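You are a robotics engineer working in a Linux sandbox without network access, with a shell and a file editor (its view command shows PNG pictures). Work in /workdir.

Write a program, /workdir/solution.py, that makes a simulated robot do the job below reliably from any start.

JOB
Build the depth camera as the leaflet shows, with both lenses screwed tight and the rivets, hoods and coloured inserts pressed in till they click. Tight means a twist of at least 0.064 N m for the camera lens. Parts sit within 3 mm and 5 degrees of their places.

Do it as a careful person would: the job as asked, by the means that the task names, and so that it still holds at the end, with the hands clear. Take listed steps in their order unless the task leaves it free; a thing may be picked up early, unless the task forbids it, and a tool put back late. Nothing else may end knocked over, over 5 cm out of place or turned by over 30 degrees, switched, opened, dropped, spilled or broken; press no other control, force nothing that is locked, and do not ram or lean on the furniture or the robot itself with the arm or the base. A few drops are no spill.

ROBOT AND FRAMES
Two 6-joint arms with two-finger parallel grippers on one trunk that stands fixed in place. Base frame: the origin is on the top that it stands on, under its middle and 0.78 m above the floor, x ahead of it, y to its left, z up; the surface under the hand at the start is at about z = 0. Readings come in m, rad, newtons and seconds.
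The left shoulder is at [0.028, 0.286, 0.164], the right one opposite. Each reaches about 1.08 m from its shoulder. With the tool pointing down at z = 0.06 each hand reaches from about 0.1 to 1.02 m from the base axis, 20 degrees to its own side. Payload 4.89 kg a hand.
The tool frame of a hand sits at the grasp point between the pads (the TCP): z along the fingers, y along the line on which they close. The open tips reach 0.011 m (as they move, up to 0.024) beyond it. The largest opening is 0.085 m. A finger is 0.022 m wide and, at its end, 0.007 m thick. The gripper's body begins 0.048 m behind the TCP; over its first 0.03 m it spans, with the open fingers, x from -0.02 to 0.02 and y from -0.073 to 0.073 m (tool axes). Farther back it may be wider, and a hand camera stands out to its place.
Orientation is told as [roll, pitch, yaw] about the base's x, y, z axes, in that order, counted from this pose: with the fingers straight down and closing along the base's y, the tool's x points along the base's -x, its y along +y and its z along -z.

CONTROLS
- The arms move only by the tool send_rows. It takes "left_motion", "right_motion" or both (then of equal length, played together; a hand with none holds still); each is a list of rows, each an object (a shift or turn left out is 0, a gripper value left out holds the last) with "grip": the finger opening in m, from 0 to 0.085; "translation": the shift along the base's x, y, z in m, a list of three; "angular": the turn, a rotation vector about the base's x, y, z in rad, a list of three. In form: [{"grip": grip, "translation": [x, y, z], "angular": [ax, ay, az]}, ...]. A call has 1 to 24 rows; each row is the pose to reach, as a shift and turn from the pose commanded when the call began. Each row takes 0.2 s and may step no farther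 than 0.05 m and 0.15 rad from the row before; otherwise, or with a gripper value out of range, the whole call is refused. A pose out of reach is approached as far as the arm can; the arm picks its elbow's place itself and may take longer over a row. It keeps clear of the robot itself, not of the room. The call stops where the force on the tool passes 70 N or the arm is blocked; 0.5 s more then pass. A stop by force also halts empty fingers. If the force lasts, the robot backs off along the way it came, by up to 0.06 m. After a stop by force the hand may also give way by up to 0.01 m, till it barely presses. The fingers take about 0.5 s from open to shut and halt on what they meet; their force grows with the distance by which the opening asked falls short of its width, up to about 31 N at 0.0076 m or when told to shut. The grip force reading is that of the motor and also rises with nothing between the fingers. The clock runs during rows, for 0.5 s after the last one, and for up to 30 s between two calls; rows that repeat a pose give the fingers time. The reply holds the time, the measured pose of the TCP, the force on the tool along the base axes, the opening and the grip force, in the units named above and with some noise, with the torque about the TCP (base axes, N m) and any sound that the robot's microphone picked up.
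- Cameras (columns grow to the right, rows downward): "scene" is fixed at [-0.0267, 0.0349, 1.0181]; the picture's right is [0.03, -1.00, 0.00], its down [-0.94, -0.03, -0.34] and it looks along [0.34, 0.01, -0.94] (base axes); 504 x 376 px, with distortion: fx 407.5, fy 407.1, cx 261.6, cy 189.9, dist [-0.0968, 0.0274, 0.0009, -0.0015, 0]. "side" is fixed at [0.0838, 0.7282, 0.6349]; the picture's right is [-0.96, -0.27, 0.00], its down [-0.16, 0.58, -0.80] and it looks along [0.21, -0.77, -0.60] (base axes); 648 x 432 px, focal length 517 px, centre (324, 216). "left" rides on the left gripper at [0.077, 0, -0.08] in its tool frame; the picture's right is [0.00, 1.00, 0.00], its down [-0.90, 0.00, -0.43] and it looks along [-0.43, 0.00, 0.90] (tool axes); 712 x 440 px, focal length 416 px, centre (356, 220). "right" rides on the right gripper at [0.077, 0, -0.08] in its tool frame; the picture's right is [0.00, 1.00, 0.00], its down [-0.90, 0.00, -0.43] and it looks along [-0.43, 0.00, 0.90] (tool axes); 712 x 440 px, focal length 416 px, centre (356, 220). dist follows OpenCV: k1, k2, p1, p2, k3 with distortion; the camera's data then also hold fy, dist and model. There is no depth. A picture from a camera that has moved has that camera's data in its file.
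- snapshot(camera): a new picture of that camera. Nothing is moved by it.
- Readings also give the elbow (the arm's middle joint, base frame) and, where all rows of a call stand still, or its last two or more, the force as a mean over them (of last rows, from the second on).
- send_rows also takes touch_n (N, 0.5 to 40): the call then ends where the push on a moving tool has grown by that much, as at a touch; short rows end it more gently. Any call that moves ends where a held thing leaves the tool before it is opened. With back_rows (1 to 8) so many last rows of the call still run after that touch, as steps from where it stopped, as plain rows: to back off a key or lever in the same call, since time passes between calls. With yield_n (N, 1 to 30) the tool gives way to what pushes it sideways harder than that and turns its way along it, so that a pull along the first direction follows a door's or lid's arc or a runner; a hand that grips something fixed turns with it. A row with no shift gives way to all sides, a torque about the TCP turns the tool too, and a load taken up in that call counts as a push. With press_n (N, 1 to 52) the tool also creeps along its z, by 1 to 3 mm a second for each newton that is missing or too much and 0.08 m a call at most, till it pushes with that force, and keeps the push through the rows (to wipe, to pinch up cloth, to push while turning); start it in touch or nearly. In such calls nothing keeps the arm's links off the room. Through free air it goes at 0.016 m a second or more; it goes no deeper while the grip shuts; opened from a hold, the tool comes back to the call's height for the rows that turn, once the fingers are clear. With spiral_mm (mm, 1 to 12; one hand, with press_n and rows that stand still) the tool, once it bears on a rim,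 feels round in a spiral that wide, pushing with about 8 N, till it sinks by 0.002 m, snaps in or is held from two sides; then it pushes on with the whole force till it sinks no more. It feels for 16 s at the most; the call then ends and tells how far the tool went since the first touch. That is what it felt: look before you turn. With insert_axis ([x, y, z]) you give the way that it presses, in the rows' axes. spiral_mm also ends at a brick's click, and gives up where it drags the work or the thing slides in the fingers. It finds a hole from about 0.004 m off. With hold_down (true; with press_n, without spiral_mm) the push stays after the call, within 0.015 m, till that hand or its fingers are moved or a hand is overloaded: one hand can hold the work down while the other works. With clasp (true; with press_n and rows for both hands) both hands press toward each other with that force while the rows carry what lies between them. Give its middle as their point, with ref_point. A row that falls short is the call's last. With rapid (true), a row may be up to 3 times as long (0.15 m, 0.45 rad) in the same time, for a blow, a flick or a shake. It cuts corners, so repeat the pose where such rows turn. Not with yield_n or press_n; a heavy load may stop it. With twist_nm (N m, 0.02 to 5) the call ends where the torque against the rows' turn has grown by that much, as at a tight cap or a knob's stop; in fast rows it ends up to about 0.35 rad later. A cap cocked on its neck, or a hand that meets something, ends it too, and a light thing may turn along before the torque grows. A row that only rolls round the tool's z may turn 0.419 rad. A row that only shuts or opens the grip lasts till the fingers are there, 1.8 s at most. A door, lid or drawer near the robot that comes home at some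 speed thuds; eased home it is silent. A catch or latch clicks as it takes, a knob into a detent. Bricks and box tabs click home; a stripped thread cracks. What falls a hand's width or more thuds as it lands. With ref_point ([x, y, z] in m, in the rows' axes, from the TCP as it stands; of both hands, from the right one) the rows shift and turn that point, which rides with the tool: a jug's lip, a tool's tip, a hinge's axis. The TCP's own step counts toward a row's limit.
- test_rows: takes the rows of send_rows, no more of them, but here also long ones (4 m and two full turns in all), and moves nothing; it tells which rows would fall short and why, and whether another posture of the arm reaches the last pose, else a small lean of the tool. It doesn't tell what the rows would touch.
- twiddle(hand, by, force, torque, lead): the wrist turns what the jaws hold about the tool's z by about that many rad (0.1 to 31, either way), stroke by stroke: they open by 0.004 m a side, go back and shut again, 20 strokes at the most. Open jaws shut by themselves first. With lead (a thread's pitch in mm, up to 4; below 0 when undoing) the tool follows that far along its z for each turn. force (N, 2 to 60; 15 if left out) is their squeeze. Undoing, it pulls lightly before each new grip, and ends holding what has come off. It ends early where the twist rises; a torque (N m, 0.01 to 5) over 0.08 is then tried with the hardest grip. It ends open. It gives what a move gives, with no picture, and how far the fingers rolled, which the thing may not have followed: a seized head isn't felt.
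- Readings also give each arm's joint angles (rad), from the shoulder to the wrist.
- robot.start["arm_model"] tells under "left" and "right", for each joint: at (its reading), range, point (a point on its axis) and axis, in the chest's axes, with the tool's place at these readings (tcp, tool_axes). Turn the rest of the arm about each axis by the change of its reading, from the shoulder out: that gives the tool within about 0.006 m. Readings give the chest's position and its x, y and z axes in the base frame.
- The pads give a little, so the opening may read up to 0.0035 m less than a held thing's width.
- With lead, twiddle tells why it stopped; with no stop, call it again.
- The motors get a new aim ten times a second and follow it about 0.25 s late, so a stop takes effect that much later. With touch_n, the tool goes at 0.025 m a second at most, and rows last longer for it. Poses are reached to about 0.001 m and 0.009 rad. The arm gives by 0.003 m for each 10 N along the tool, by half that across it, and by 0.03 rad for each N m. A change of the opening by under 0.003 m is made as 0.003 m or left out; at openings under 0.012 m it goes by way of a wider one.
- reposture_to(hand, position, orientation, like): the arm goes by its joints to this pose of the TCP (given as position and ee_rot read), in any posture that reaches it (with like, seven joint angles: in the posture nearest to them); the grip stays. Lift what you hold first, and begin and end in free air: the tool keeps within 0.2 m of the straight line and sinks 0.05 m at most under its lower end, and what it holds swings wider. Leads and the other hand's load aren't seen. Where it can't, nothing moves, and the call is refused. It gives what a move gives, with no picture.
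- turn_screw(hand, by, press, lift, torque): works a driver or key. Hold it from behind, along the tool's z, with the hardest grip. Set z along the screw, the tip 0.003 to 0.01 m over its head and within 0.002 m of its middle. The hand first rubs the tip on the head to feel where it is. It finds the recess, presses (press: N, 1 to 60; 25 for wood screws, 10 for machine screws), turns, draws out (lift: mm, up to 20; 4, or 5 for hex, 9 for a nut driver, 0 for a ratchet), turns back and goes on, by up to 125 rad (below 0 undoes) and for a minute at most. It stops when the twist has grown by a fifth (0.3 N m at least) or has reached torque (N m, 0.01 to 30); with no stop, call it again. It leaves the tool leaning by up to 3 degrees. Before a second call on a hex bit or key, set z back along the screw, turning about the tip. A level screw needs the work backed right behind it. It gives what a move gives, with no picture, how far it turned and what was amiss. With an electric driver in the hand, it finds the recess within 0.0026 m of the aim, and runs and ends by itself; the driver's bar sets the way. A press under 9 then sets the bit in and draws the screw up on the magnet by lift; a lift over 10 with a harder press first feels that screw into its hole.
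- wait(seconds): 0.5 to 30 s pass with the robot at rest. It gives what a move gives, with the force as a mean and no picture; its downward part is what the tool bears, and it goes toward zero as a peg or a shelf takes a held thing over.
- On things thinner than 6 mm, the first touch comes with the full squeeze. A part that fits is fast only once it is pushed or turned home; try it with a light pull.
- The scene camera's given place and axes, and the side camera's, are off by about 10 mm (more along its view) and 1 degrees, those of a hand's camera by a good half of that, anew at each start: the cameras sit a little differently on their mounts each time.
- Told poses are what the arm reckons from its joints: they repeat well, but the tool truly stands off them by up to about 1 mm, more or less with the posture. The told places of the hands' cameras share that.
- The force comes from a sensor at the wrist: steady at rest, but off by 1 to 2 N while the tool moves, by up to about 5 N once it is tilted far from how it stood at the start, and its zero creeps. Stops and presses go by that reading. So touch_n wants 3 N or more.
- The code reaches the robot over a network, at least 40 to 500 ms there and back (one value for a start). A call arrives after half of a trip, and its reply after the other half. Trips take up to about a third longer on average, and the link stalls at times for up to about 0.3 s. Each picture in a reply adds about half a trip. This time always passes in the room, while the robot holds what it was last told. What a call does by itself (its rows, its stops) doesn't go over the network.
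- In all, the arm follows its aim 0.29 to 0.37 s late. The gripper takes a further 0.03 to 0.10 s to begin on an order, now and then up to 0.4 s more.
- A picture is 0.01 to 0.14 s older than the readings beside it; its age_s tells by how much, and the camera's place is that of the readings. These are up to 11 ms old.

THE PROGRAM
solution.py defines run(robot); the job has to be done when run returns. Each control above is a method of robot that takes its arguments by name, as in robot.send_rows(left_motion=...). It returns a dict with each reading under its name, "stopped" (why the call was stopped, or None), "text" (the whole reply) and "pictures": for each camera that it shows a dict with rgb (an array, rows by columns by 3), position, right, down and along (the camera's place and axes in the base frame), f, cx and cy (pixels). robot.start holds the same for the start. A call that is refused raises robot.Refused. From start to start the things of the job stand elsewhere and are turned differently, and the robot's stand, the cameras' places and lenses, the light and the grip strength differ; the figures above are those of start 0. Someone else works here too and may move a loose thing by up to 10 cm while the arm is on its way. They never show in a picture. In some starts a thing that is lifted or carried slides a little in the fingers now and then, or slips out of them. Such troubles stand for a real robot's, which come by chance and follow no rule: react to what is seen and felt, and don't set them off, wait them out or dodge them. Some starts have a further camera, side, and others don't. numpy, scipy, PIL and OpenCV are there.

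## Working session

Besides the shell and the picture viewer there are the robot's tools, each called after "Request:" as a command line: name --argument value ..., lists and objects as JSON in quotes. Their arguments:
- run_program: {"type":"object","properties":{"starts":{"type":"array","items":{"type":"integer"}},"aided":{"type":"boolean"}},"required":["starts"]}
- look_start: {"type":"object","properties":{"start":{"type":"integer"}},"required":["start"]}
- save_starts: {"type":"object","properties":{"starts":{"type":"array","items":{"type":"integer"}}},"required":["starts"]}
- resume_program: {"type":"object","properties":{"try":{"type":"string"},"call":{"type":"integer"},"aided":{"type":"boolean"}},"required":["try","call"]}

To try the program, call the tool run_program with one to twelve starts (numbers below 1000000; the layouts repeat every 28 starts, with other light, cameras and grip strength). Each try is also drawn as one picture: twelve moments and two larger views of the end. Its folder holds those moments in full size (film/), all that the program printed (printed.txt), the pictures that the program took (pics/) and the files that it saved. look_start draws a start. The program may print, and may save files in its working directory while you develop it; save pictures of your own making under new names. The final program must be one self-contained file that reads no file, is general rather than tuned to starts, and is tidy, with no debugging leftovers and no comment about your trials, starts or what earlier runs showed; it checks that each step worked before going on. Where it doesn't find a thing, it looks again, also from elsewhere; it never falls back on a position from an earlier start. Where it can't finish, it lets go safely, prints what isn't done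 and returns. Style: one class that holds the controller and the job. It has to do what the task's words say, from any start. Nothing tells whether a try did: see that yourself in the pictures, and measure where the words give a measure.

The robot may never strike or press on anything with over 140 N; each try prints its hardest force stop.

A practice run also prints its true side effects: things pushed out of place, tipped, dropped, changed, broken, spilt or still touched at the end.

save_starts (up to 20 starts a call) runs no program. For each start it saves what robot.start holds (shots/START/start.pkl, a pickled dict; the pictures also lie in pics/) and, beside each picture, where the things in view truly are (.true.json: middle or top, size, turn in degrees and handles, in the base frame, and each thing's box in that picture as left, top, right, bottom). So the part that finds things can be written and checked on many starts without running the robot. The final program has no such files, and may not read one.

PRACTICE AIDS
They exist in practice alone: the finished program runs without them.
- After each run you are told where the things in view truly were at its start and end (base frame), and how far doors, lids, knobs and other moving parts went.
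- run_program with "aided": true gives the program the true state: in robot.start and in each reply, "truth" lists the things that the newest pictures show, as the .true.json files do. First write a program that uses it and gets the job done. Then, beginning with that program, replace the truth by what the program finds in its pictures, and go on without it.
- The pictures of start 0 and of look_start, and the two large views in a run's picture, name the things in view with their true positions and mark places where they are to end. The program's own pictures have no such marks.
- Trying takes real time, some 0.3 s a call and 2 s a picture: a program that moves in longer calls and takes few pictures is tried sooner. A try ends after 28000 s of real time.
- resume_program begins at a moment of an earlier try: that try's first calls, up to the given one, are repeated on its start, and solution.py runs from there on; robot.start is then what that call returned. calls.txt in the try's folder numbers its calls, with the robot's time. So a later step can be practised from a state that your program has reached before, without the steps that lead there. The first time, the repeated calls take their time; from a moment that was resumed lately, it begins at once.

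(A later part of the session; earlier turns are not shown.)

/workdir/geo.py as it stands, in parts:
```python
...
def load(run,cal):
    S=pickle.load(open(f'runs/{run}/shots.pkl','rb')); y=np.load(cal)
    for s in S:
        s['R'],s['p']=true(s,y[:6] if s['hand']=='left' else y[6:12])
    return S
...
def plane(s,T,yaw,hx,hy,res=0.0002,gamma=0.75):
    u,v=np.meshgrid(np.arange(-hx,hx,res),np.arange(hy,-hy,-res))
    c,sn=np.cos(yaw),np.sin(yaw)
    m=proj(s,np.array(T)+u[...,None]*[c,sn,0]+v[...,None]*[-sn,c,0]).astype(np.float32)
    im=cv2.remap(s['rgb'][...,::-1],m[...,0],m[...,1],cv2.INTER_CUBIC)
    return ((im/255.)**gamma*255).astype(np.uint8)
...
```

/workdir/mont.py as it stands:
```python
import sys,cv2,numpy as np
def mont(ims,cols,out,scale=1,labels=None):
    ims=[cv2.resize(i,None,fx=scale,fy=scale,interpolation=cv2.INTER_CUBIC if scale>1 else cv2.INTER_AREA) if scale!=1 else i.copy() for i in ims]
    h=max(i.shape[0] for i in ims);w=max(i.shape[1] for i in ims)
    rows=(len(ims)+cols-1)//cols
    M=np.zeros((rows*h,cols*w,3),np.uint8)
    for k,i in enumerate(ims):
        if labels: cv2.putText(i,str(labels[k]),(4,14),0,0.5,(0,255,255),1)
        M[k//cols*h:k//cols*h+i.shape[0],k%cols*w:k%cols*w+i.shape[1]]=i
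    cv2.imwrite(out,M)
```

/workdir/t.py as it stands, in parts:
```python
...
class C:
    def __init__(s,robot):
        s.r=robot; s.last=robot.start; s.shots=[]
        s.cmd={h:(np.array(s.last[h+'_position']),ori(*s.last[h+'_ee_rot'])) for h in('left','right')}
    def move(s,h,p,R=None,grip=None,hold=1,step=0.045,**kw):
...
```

View /workdir/view/a.png

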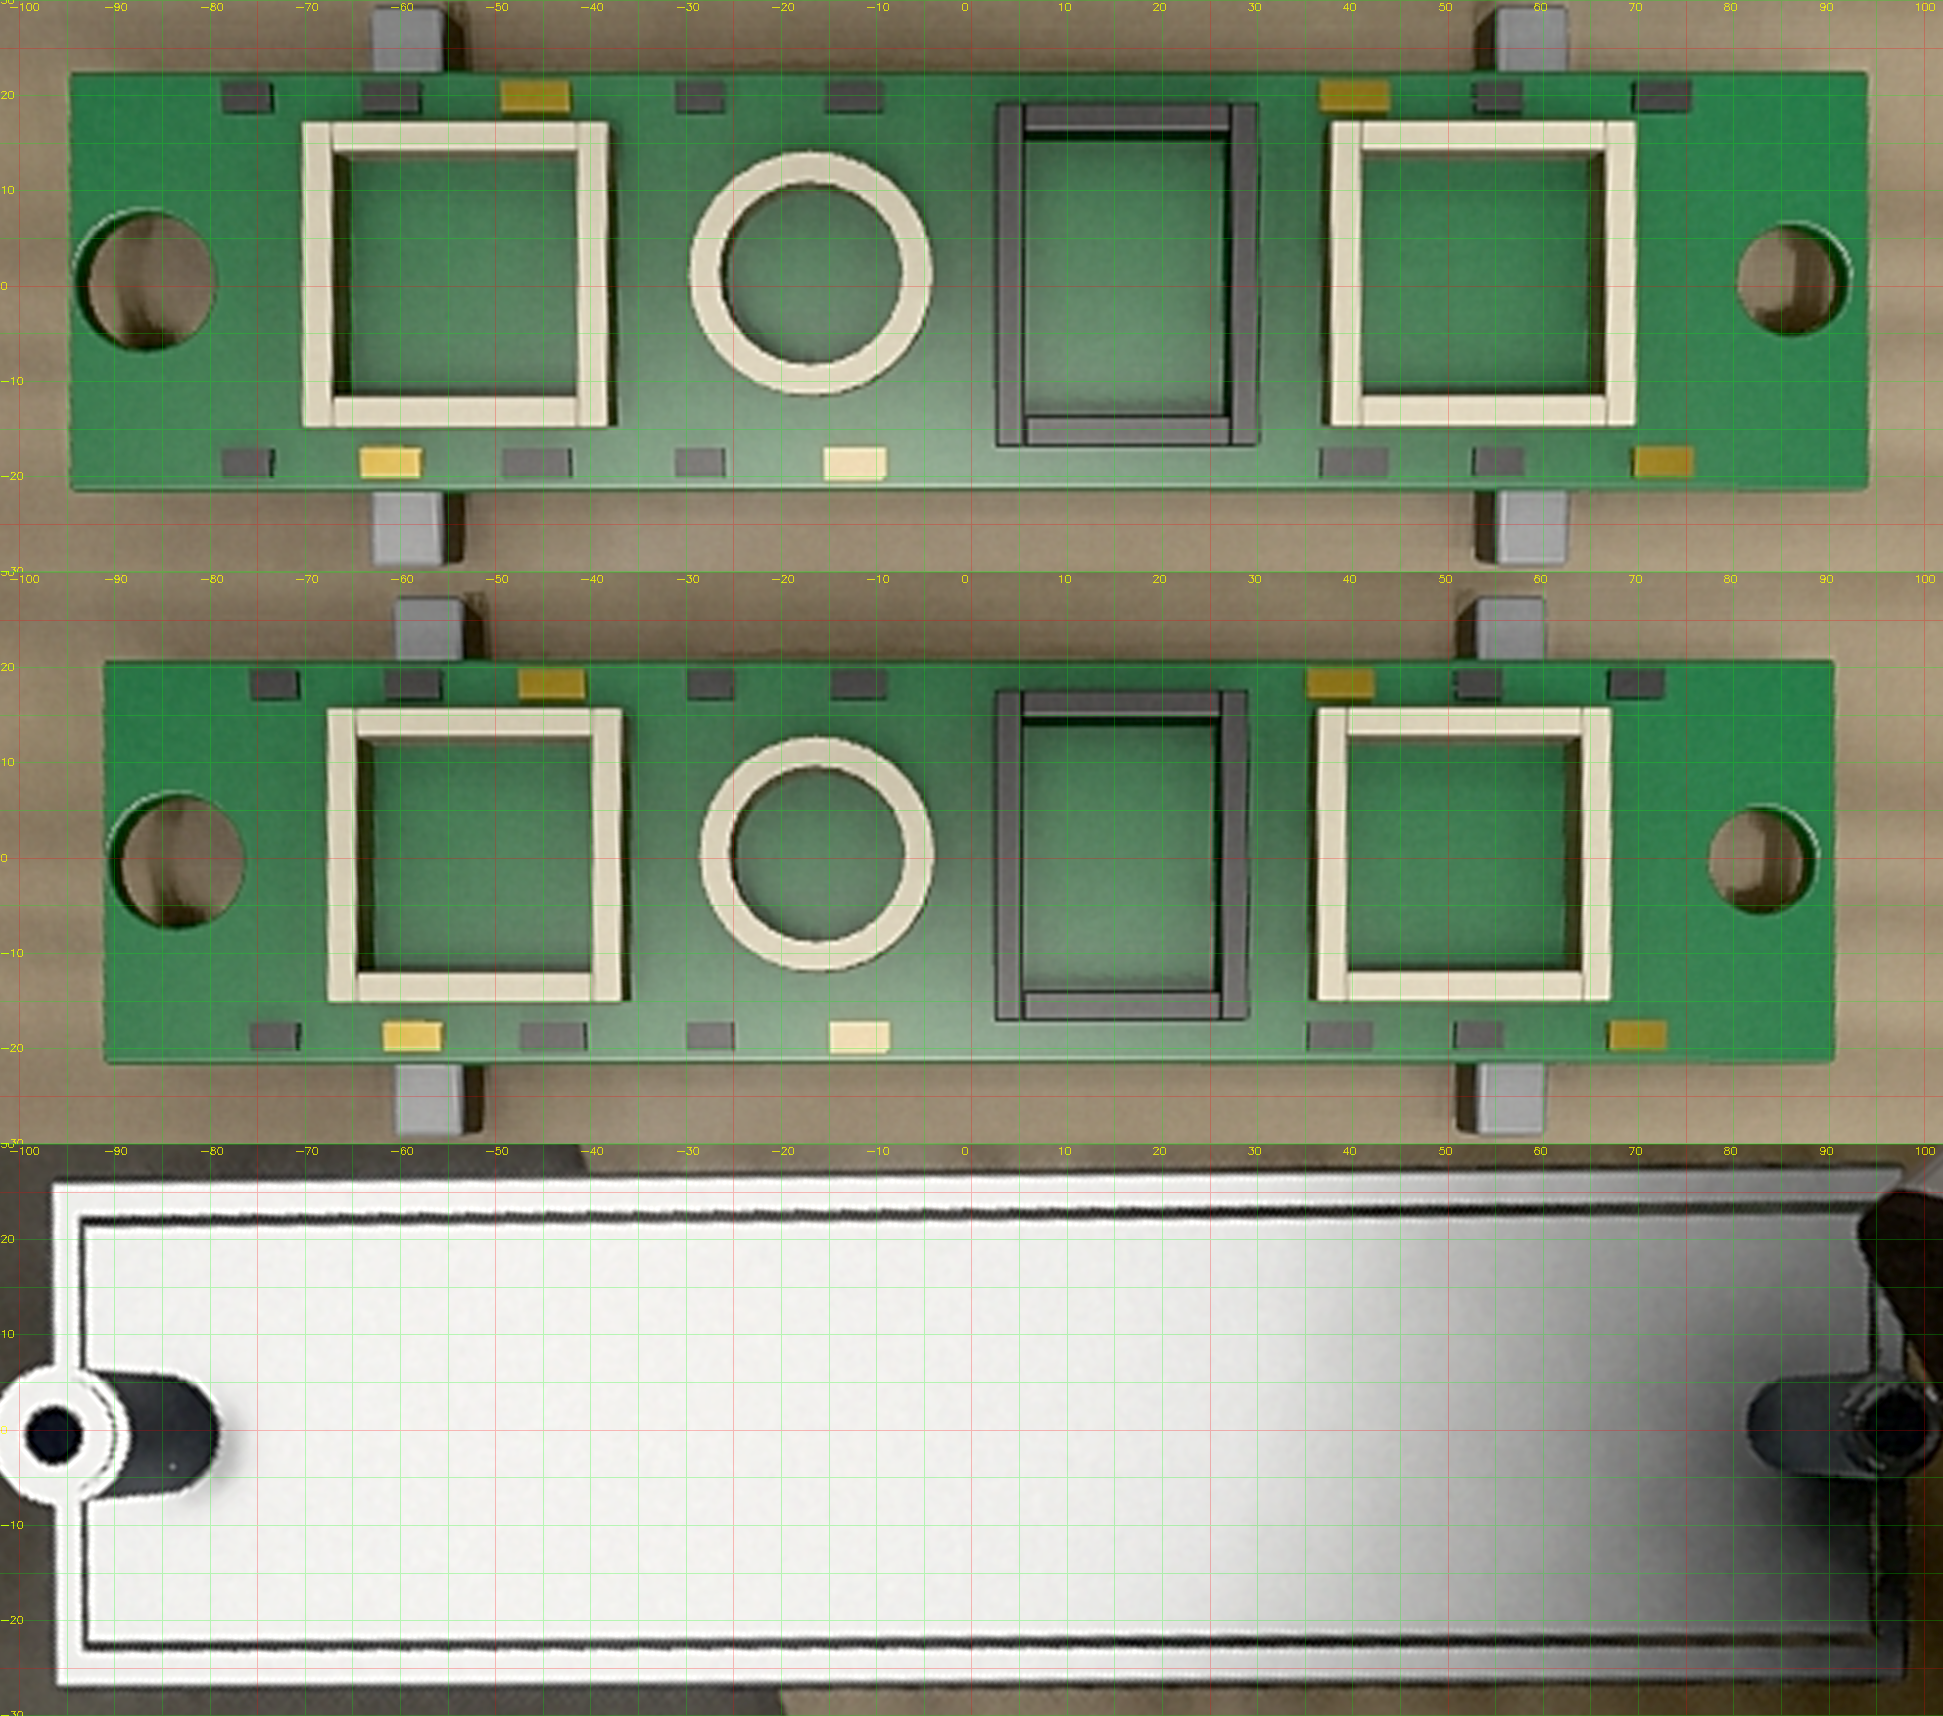

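```bash
mkdir -p /workdir/src; cd /workdir; cat > src/a_geometry.py <<'E'
"""Builds the depth camera of the leaflet with two arms and their hand cameras.

Poses are 4 x 4 matrices in the base frame. Every part has its origin in the middle of its
underside and its z axis upward, as it sits in the finished camera.
"""
import itertools
import re
from types import SimpleNamespace as Record

import cv2
import numpy as np
from scipy.spatial.transform import Rotation

MM = 0.001
UP = np.array([0.0, 0.0, 1.0])
HANDS = ("left", "right")


# ---------------------------------------------------------------- poses and solids

def pose(shift=(0, 0, 0), turn=(0, 0, 0)):
    """The pose with this origin, turned by this rotation vector."""
    out = np.eye(4)
    out[:3, :3] = cv2.Rodrigues(np.array(turn, float))[0]
    out[:3, 3] = shift
    return out


def frame(origin, x, z):
    """The pose with this origin and z axis whose x axis lies nearest to x."""
    z = unit(z)
    x = unit(x - np.dot(x, z) * z)
    out = np.eye(4)
    out[:3] = np.column_stack([x, np.cross(z, x), z, origin])
    return out


def unit(v):
    return v / (np.linalg.norm(v, axis=-1, keepdims=True) + 1e-12)


def inverse(at):
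    return np.linalg.inv(at)


def apply(at, points):
    return np.asarray(points) @ at[:3, :3].T + at[:3, 3]


def shifted(at, shift):
    return pose(shift) @ at


def turn_between(a, b):
    return Rotation.from_matrix(b[:3, :3] @ a[:3, :3].T).as_rotvec()


def angle_between(a, b):
    return np.arccos(np.clip(np.dot(unit(a), unit(b)), -1, 1))


def blend(a, b, share):
    """The pose this share of the straight way from a to b."""
    out = pose(turn=share * turn_between(a, b)) @ a
    out[:3, 3] = a[:3, 3] + share * (b[:3, 3] - a[:3, 3])
    return out


def heading(angle):
    return np.array([np.cos(angle), np.sin(angle), 0.0])


def box(length, width, bottom, top, x=0.0, y=0.0):
    """A block, in millimetres; without height it is an outline drawn on a face."""
    return np.array([x, y, (bottom + top) / 2, length / 2, width / 2, (top - bottom) / 2, 0]) * MM


def disc(diameter, bottom, top, x=0.0, y=0.0):
    """An upright cylinder, in millimetres; without height it is a circle drawn on a face."""
    return box(diameter, diameter, bottom, top, x, y) + [0, 0, 0, 0, 0, 0, 1]


def solids(pieces, at):
    """The pieces that have a height, placed at a pose: rows of centre, half size, roundness, axes."""
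    pieces = np.array([piece for piece in pieces if piece[5] > 0])
    axes = np.tile(at[:3, :3].ravel(), (len(pieces), 1))
    return np.hstack([apply(at, pieces[:, :3]), pieces[:, 3:], axes])


def joined(groups):
    return np.vstack([np.zeros((0, 16)), *groups])


def in_solid_axes(bodies, vectors, origin=1.0):
    """Points (or, with origin 0, directions) in the axes of each solid: shape (point, solid, 3)."""
    axes = bodies[:, 7:].reshape(-1, 3, 3)
    turned = (vectors @ axes.transpose(1, 0, 2).reshape(3, -1)).reshape(len(vectors), -1, 3)
    return turned - origin * np.einsum("mi,mij->mj", bodies[:, :3], axes)


def distances(bodies, points):
    """Signed distance of each point from each solid."""
    local = np.abs(in_solid_axes(bodies, points))
    is_round = bodies[:, 6] > 0
    a = np.where(is_round, np.hypot(local[..., 0], local[..., 1]), local[..., 0]) - bodies[:, 3]
    b = np.where(is_round, -1.0, local[..., 1] - bodies[:, 4])
    c = local[..., 2] - bodies[:, 5]
    outside = np.sqrt(np.maximum(a, 0) ** 2 + np.maximum(b, 0) ** 2 + np.maximum(c, 0) ** 2)
    return outside + np.minimum(np.maximum(np.maximum(a, b), c), 0)


def hidden(bodies, points, eye):
    """Tells for each point whether a solid stands between it and the eye."""
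    if not len(bodies) or not len(points):
        return np.zeros(len(points), bool)
    start = in_solid_axes(bodies, points)
    ray = in_solid_axes(bodies, eye - points, 0.0) + 1e-12
    half = np.maximum(bodies[:, 3:6] - 0.12 * MM, 0.05 * MM)
    middle, spread = -start / ray, np.abs(half / ray)
    enter, leave = (middle - spread).max(2), (middle + spread).min(2)
    flat = (ray[..., :2] ** 2).sum(2)
    nearest = -(start[..., :2] * ray[..., :2]).sum(2) / flat
    chord = nearest ** 2 - ((start[..., :2] ** 2).sum(2) - half[:, 0] ** 2) / flat
    chord = np.where(bodies[:, 6] > 0, np.sqrt(np.maximum(chord, 0)), np.inf)
    enter, leave = np.maximum(enter, nearest - chord), np.minimum(leave, nearest + chord)
    return ((enter < leave) & (leave > 0) & (enter < 0.95)).any(1)


def shape(pieces, spacing=1.5, **facts):
    """A part's model: its pieces, points along their edges, and what else is known of it."""
    points, tangents, owners = [], [], []

    def add(owner, along, tangent):
        points.append(along)
        tangents.append(np.broadcast_to(tangent, along.shape))
        owners.append(np.full(len(along), owner))

    for owner, piece in enumerate(pieces):
        centre, half = piece[:3], piece[3:6]
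        if piece[6]:
            count = max(10, int(2 * np.pi * half[0] / (spacing * MM)))
            rim = np.array([heading(a) for a in np.arange(count) * 2 * np.pi / count])
            for level in {-half[2], half[2]}:
                add(owner, centre + rim * half[0] + level * UP, np.cross(UP, rim))
            continue
        for axis, direction in enumerate(np.eye(3)):
            count = int(2 * half[axis] / (spacing * MM) - 0.5)
            steps = (np.arange(count) - (count - 1) / 2) * spacing * MM
            for corner in {tuple(half * signs * (1 - direction)) for signs in itertools.product((-1, 1), repeat=3)}:
                add(owner, centre + corner + steps[:, None] * direction, direction)
    table = np.array(pieces)
    low, high = (table[:, :3] - table[:, 3:6]).min(0), (table[:, :3] + table[:, 3:6]).max(0)
    return Record(pieces=pieces, points=np.vstack(points), tangents=np.vstack(tangents),
                  owners=np.concatenate(owners), spacing=spacing * MM, height=high[2], size=high - low,
                  middle=(low + high) / 2, radius=np.linalg.norm(high - low) / 2, **facts)

E
cat > src/c_vision.py <<'E'

# ---------------------------------------------------------------- pictures

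def make_view(picture, hand):
    """A picture prepared for edge search, with the camera pose that the robot tells."""
    rgb = picture["rgb"]
    told = frame(picture["position"], np.array(picture["right"]), np.array(picture["along"]))
    tone = cv2.GaussianBlur(np.log(rgb.astype(np.float32) + 25), (0, 0), 0.8)
    slope = np.linalg.norm(np.diff(tone[::4], axis=1), axis=2)
    return Record(hand=hand, rgb=rgb, tone=tone, told=told, camera=told, focal=picture["f"],
                  centre=np.array([picture["cx"], picture["cy"]]) - 0.5, blockers=joined([]),
                  grain=max(0.012, 2.5 * np.median(slope)), edge_maps={})


def project(view, points):
    local = (np.asarray(points) - view.camera[:3, 3]) @ view.camera[:3, :3]
    return local[..., :2] / np.maximum(local[..., 2:], 1e-3) * view.focal + view.centre


def rays(view, pixels):
    flat = (np.asarray(pixels, float) - view.centre) / view.focal
    return np.concatenate([flat, np.ones_like(flat[..., :1])], -1) @ view.camera[:3, :3].T


def on_level(view, pixels, height):
    """Where the rays through these pixels meet a level plane."""
    ray, eye = rays(view, pixels), view.camera[:3, 3]
    return eye + ray * ((height - eye[2]) / np.minimum(ray[..., 2:], -1e-3))


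def inside(view, pixels, border=3):
    rows, columns = view.rgb.shape[:2]
    return ((pixels >= border) & (pixels < [columns - border, rows - border])).all(-1)


def sample(image, pixels):
    """The image at a two-dimensional array of pixel positions."""
    return cv2.remap(image, pixels.astype(np.float32), None, cv2.INTER_LINEAR, borderMode=cv2.BORDER_REPLICATE)


def outline(model, at, view, others=None):
    """The model's edge points that a view shows (in the part's axes), their pixels and normals."""
    eye = view.camera[:3, 3]
    local_eye = apply(inverse(at), eye)
    points, tangents, owners = [model.points], [model.tangents], [model.owners]
    for owner, piece in enumerate(model.pieces):
        toward = (local_eye - piece[:3]) * [1, 1, 0]
        far = np.linalg.norm(toward)
        if piece[6] and piece[5] > MM and far > 1.5 * piece[3]:
            count = max(2, int(2 * piece[5] / model.spacing))
            levels = ((np.arange(count) + 0.5) / count * 2 - 1)[:, None] * piece[5] * UP
            for side in (-1, 1):
                rim = heading(np.arctan2(toward[1], toward[0]) + side * np.arccos(piece[3] / far))
                points.append(piece[:3] + piece[3] * rim + levels)
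                tangents.append(np.tile(UP, (count, 1)))
                owners.append(np.full(count, owner))
    points, tangents, owners = np.vstack(points), np.vstack(tangents), np.concatenate(owners)
    world = apply(at, points)
    pixels = project(view, world)
    along = project(view, world + tangents @ at[:3, :3].T * 1e-5) - pixels
    lengths = np.linalg.norm(along, axis=1) * 1e5 * np.linalg.norm(world - eye, axis=1) / view.focal
    bodies = joined([view.blockers] + ([] if others is None else [others]))
    if len(bodies):
        line = apply(at, model.middle) + np.linspace(0, 1, 25)[:, None] * (eye - apply(at, model.middle))
        bodies = bodies[distances(bodies, line).min(0) < model.radius + 0.012]
    keep = np.flatnonzero(inside(view, pixels) & (lengths > 0.25))
    keep = keep[~hidden(joined([solids(model.pieces, at), bodies]), world[keep], eye)]
    return Record(points=points[keep], pixels=pixels[keep], normals=unit(along[keep])[:, ::-1] * [1, -1],
                  lengths=np.minimum(lengths[keep], 1), owners=owners[keep])


def edge_peaks(view, pixels, normals, reach):
    """Along each normal: where the picture has edges that run the right way, and how clear they are."""
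    steps = np.arange(-reach - 2, reach + 3.0)
    line = pixels[:, None] + steps[:, None] * normals[:, None]
    side = (normals[:, ::-1] * [1, -1])[:, None]
    a, b, c = (sample(view.tone, line + k * side) for k in (-1.2, 0, 1.2))
    mean = (a + b + c) / 3
    across = np.linalg.norm(mean[:, 2:] - mean[:, :-2], axis=2) / 2
    lengthwise = np.linalg.norm(c - a, axis=2)[:, 2:-2] / 2.4
    before, here, after = across[:, :-2], across[:, 1:-1], across[:, 2:]
    offsets = steps[2:-2] + np.clip((after - before) / (2 * (2 * here - before - after) + 1e-9), -0.5, 0.5)
    strength = np.maximum(here - 1.2 * lengthwise, 0)
    clear = strength ** 2 / (strength ** 2 + view.grain ** 2) * ((here > before) & (here >= after))
    return offsets, clear * np.minimum(1, 0.25 + 2.5 * here / (here.max(1, keepdims=True) + 1e-9))


def edge_slopes(view, world, normals, pivot):
    """How far edge points move along their normals as they shift, and turn about a pivot."""
    axes = view.camera[:3, :3]
    local = (world - view.camera[:3, 3]) @ axes
    depth = local[:, 2:]
    shift = np.hstack([normals, -(normals * local[:, :2]).sum(1, keepdims=True) / depth]) * view.focal / depth @ axes.T
    return np.hstack([shift, np.cross(world - pivot, shift)])


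def match_edges(offsets, clear, moved, blur):
    """The likely distance from each model point to its edge, and the trust in it."""
    gaps = offsets - moved[:, None]
    weights = clear * np.exp(-0.5 * (gaps / blur) ** 2)
    total = weights.sum(1)
    return (weights * gaps).sum(1) / (total + 1e-9), total / (total + 0.15)


def fit(model, at, views, blurs=(4, 2, 1), others=None, slack=(0.02,) * 3 + (0.3,) * 3, expected=None, slack_axes=None):
    """Moves a model till its edges lie on those of the views.

    slack is how far the part may be shifted and turned from the expected pose, along slack_axes.
    The result tells the pose, the share of its edges that were found, and their surplus in mm.
    """
    expected = at if expected is None else expected
    axes = np.kron(np.eye(2), np.eye(3) if slack_axes is None else slack_axes[:3, :3])
    stiffness = axes @ np.diag(1 / np.square(slack)) @ axes.T
    found = Record(at=at, share=0.0, surplus=0.0, seen=0.0, doubt=np.inf)
    for blur in blurs:
        pivot = apply(at, model.middle)
        reach = int(2.5 * max(blurs[-1], blur) + 1)
        slopes, peaks, lengths = [], [], []
        for view in views:
            edge = outline(model, at, view, others)
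            if len(edge.points):
                slopes.append(edge_slopes(view, apply(at, edge.points), edge.normals, pivot))
                peaks.append(edge_peaks(view, edge.pixels, edge.normals, reach))
                lengths.append(edge.lengths)
        if not slopes:
            return found
        slopes, lengths = np.vstack(slopes), np.concatenate(lengths)
        offsets, clear = (np.vstack(column) for column in zip(*peaks))
        off = np.concatenate([pivot - apply(expected, model.middle), turn_between(expected, at)])
        step = np.zeros(6)
        for width in blur * np.array([1, 1, 0.85, 0.85, 0.7, 0.7]):
            gaps, trust = match_edges(offsets, clear, slopes @ step, width)
            weighted = slopes.T * trust * lengths / (4 * width ** 2)
            normal = weighted @ slopes + stiffness
            step += np.linalg.solve(normal, weighted @ gaps - stiffness @ (off + step))
        at = pose(pivot + step[:3], step[3:]) @ shifted(at, -pivot)
    hits = (clear * np.exp(-0.5 * (offsets - (slopes @ step)[:, None]) ** 2)).max(1)
    return Record(at=at, share=np.average(hits, weights=lengths), seen=lengths.sum() * model.spacing / MM,
                  surplus=lengths @ (hits - 0.4) * model.spacing / MM,
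                  doubt=np.sqrt(np.linalg.eigvalsh(np.linalg.inv(normal)[:3, :3])[-1]))

E
cat > dev.py <<'E'
import sys,pickle,time,glob
for f in sorted(glob.glob('/workdir/src/[a-c]_*.py')): exec(compile(open(f).read(),f,'exec'))
from mont import mont
np.set_printoptions(precision=3,suppress=True,linewidth=200)
def loadviews(run,cal):
    S=pickle.load(open(f'runs/{run}/shots.pkl','rb')); y=np.load(cal);V=[]
    for s in S:
        v=make_view(s,s['hand']);x=y[:6] if s['hand']=='left' else y[6:12]
        v.camera=v.told@pose(x[3:],x[:3]);v.tag=s['tag'];v.read=s['read'];v.truth=s['truth'];V.append(v)
    return V
def overlay(v,model,at,n=400,half=None,others=None,more=()):
    e=outline(model,at,v,others);c=project(v,apply(at,model.middle))
    half=half or model.radius*1.15*416/np.linalg.norm(apply(at,model.middle)-v.camera[:3,3])
    k=n/(2*half);u,w=np.meshgrid(np.arange(n),np.arange(n))
    im=cv2.remap(np.ascontiguousarray(v.rgb[...,::-1]),((u-n/2)/k+c[0]).astype('f4'),((w-n/2)/k+c[1]).astype('f4'),cv2.INTER_CUBIC)
    im=((im/255.)**0.65*255).astype('u1')
    for ee in [e]+[outline(m,a,v,others) for m,a in more]:
      for p in ee.pixels: cv2.circle(im,tuple((((p-c)*k+n/2)*8).astype(int)),8,(255,0,255),-1,cv2.LINE_AA,3)
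    return im
def dims(make,x,at,views,slack=(0.02,)*3+(0.3,)*3,its=6):
    x=np.array(x,float);x0=x.copy();e0=at
    for it in range(its):
        m=make(*x);r=fit(m,at,views,(3,1.5,1) if it==0 else (1.5,1),slack=slack,expected=e0);at=r.at
        J=[];G=[];W=[];blur=1.8 if it<2 else 0.9
        for v in views:
            e=outline(m,at,v)
            if not len(e.points): continue
            o,c=edge_peaks(v,e.pixels,e.normals,5);g,t=match_edges(o,c,np.zeros(len(o)),blur)
            S=edge_slopes(v,apply(at,e.points),e.normals,apply(at,m.middle));cols=[]
            P=np.array(m.pieces)[e.owners]
            for k in range(len(x)):
                y=x.copy();y[k]+=0.01;Q=np.array(make(*y).pieces)[e.owners]
                d=(Q[:,:3]+(e.points-P[:,:3])/(P[:,3:6]+1e-12)*Q[:,3:6]-e.points)/0.01
                cols.append((S[:,:3]*(d@at[:3,:3].T)).sum(1))
            J.append(np.c_[S,np.array(cols).T]);G.append(g);W.append(t*e.lengths)
        J=np.vstack(J);G=np.concatenate(G);W=np.concatenate(W)
        A=(J.T*W)@J+np.diag(np.r_[1/np.square(slack),np.ones(len(x))*0.5]);s=np.linalg.solve(A,(J.T*W)@G)
        x+=s[6:];pv=apply(at,m.middle);at=pose(pv+s[:3],s[3:6])@shifted(at,-pv)
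    print(dict(zip(make.__code__.co_varnames,[float(a) for a in x.round(2)])),'share %.2f'%r.share,'at',at[:3,3]*1e3,'z',at[:3,2])
    return make(*x),at
E
cat > m1.py <<'E'
from dev import *
V=loadviews('004_start0','cal_004b.npy');ims=[]
def show(m,at,vs,n=320):
    for v in vs: ims.append(overlay(v,m,at,n))
def at_(c,yaw,h,tilt=0): return pose(c,(0,0,np.radians(yaw)))@pose(turn=(np.radians(tilt),0,0))@pose((0,0,-h/2*MM))
flat=(0.02,)*3+(0.002,0.002,0.3)
m,at=dims(lambda t,h,xs,xp,xh,si,so,ri,ro,d1,d2:shape([box(188,44,0,t),box(so,so,t,h,-xs),box(so,so,t,h,xs),box(si,si,h,h,-xs),box(si,si,h,h,xs),disc(ro,t,h,-xp),disc(ri,h,h,-xp),box(so-4,so+4,t,h,xp),box(si-4,si+4,h,h,xp),disc(d1,t,t,-xh),disc(d2,t,t,xh)]),[2.4,7.5,52,16,86,24.8,30.8,18.8,24.8,15,12],at_([0.432,0.102,0.018],-90,8),V[14:18])
ims.append(overlay(V[15],m,at,960)[320:640])
m,at=dims(lambda h,h2,lx,ly,top,xp,d1,d2,di,ix,iy:shape([box(200,56,0,h),box(lx,ly,h,h2),box(ix,iy,h2,h2),disc(d1,h2,top,-xp),disc(d2,h2,top,xp),disc(di,top,top,-xp),disc(di,top,top,xp)]),[14,17,193,49,43,86,13.5,10,6,190,46],at_([0.244,0.001,0.026],-20,43),V[18:23])
ims.append(overlay(V[19],m,at,960)[320:640])
m,at=dims(lambda h,top,xs,xp,xh,ro,ri,d1,d2,d3:shape([box(200,56,0,h),disc(ro,h,top,-xs),disc(ro,h,top,xs),disc(ri,top,top,-xs),disc(ri,top,top,xs),disc(d1,h,h,-xp),disc(d2,h,h,xp),disc(d3,h,h,-xh),disc(d3,h,h,xh)]),[30,34,52,16,86,25,17,12,8,6.4],pose([0.476,-0.187,0.023],(0,0,np.radians(88)))@pose(turn=(np.radians(11),0,0))@pose((0,0,-0.017)),V[46:50])
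ims.append(overlay(V[47],m,at,960)[320:640])
m,at=dims(lambda l,w,h,x1,x2,x3,d1,d2:shape([box(l,w,0,h),disc(d1,h,h,x1),disc(d1,h,h,x2),disc(d2,h,h,x3)]),[120,24,14,-45,0,45,6.4,8.4],at_([0.252,-0.263,0.013],-90,14),V[53:62],flat)
ims.append(overlay(V[59],m,at,960)[320:640])
mont(ims,2,'view/a.png');ims=[]
m,at=dims(lambda w,z0,h,i:shape([box(w,w,z0,h),box(i,i,h,h)]),[24,1,18,12],at_([0.344,0.134,0.015],-56,18),V[23:26],flat);show(m,at,V[23:26])
m,at=dims(lambda d,z0,h,d2:shape([disc(d,z0,h-1),disc(d2,h-1,h)]),[18,4,16,16],at_([0.326,0.233,0.014],0,16),V[26:29],flat);show(m,at,V[26:29])
m,at=dims(lambda a,b,h:shape([box(a,b,0,h)]),[20,28,17],at_([0.232,0.227,0.015],136,17),V[29:32],flat);show(m,at,V[29:32])
m,at=dims(lambda d,z0,h,i,d0:shape([disc(d0,0,z0),disc(d,z0,h),disc(i,h,h)]),[18,1.5,18,8,15],pose([0.192,0.173,0.009],(0,np.pi/2,0))@pose((0,0,-.009)),V[32:35]);show(m,at,V[32:35])
m,at=dims(lambda d,h,i:shape([disc(d,0,h),disc(i,h,h),disc(i,0,0)]),[36,34,29],pose([0.22,0.316,0.021],(-0.25,0,0))@pose((0,0,-.017)),V[35:38]);show(m,at,V[35:38])
m,at=dims(lambda d,z0,h,s:shape([disc(s,0,z0),disc(d,z0,h)]),[16,13,25,5.6],at_([0.373,-0.236,0.019],0,25,180),V[50:53],flat);show(m,at,V[50:53])
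m,at=dims(lambda d,z0,h,i:shape([disc(16,0,z0),disc(d,z0,h),disc(i,h,h)]),[28,8,30,21],at_([0.287,-0.183,0.021],0,30),V[53:56],flat);show(m,at,V[53:56])
m,at=dims(lambda d,z0,h,s:shape([disc(s,0,z0),disc(d,z0,h)]),[13,4,16,7.6],frame([0.199,-0.183,0.006],UP,-heading(0.3))@pose((0,0,-.008)),V[56:59]);show(m,at,V[56:59])
mont(ims,6,'view/b.png')
E
time python3 m1.py
```

```text
{'t': 1.65, 'h': 7.05, 'xs': 51.82, 'xp': 15.97, 'xh': 85.87, 'si': 24.8, 'so': 30.58, 'ri': 18.37, 'ro': 24.29, 'd1': 14.56, 'd2': 11.5} share 0.85 at [432.367 102.292  15.353] z [ 0.006 -0.     1.   ]
{'h': 13.99, 'h2': 17.95, 'lx': 191.19, 'ly': 47.71, 'top': 41.89, 'xp': 86.19, 'd1': 12.9, 'd2': 10.31, 'di': 6.35, 'ix': 188.42, 'iy': 45.33} share 0.56 at [244.575   0.887   7.747] z [-0.028 -0.021  0.999]
{'h': 29.21, 'top': 34.31, 'xs': 51.94, 'xp': 15.99, 'xh': 85.96, 'ro': 23.9, 'ri': 15.95, 'd1': 11.92, 'd2': 7.9, 'd3': 6.0} share 0.87 at [ 473.369 -187.662    5.344] z [0.174 0.    0.985]
{'l': 119.66, 'w': 23.89, 'h': 14.5, 'x1': -45.81, 'x2': 0.77, 'x3': 44.52, 'd1': 5.69, 'd2': 7.93} share 0.17 at [ 251.277 -263.479    4.941] z [-0.001 -0.001  1.   ]
{'w': 23.61, 'z0': 1.24, 'h': 17.76, 'i': 12.13} share 0.78 at [344.591 134.275   6.83 ] z [0.002 0.    1.   ]
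{'d': 17.57, 'z0': 4.38, 'h': 15.62, 'd2': 17.38} share 0.70 at [326.538 233.506   6.252] z [ 0.001 -0.     1.   ]
{'a': 19.93, 'b': 27.62, 'h': 15.18} share 0.55 at [232.435 227.392   8.206] z [0. 0. 1.]
{'d': 17.78, 'z0': -0.01, 'h': 17.02, 'i': 7.19, 'd0': 18.03} share 0.77 at [183.939 173.266   9.314] z [ 1.    -0.013  0.022]
{'d': 35.96, 'h': 34.07, 'i': 29.05} share 0.82 at [222.689 312.791   4.448] z [-0.104  0.233  0.967]
{'d': 15.87, 'z0': 12.19, 'h': 22.21, 's': 4.98} share 0.88 at [ 372.731 -236.907   29.771] z [ 0.  0. -1.]
{'d': 26.91, 'z0': 8.11, 'h': 29.89, 'i': 20.69} share 0.67 at [ 286.864 -183.608    5.986] z [0.002 0.    1.   ]
{'d': 12.46, 'z0': 3.74, 'h': 15.27, 's': 7.39} share 0.72 at [ 206.101 -181.085    7.163] z [-0.939 -0.343 -0.033]
real	0m7.091s
user	0m7.720s
sys	0m0.645s
```

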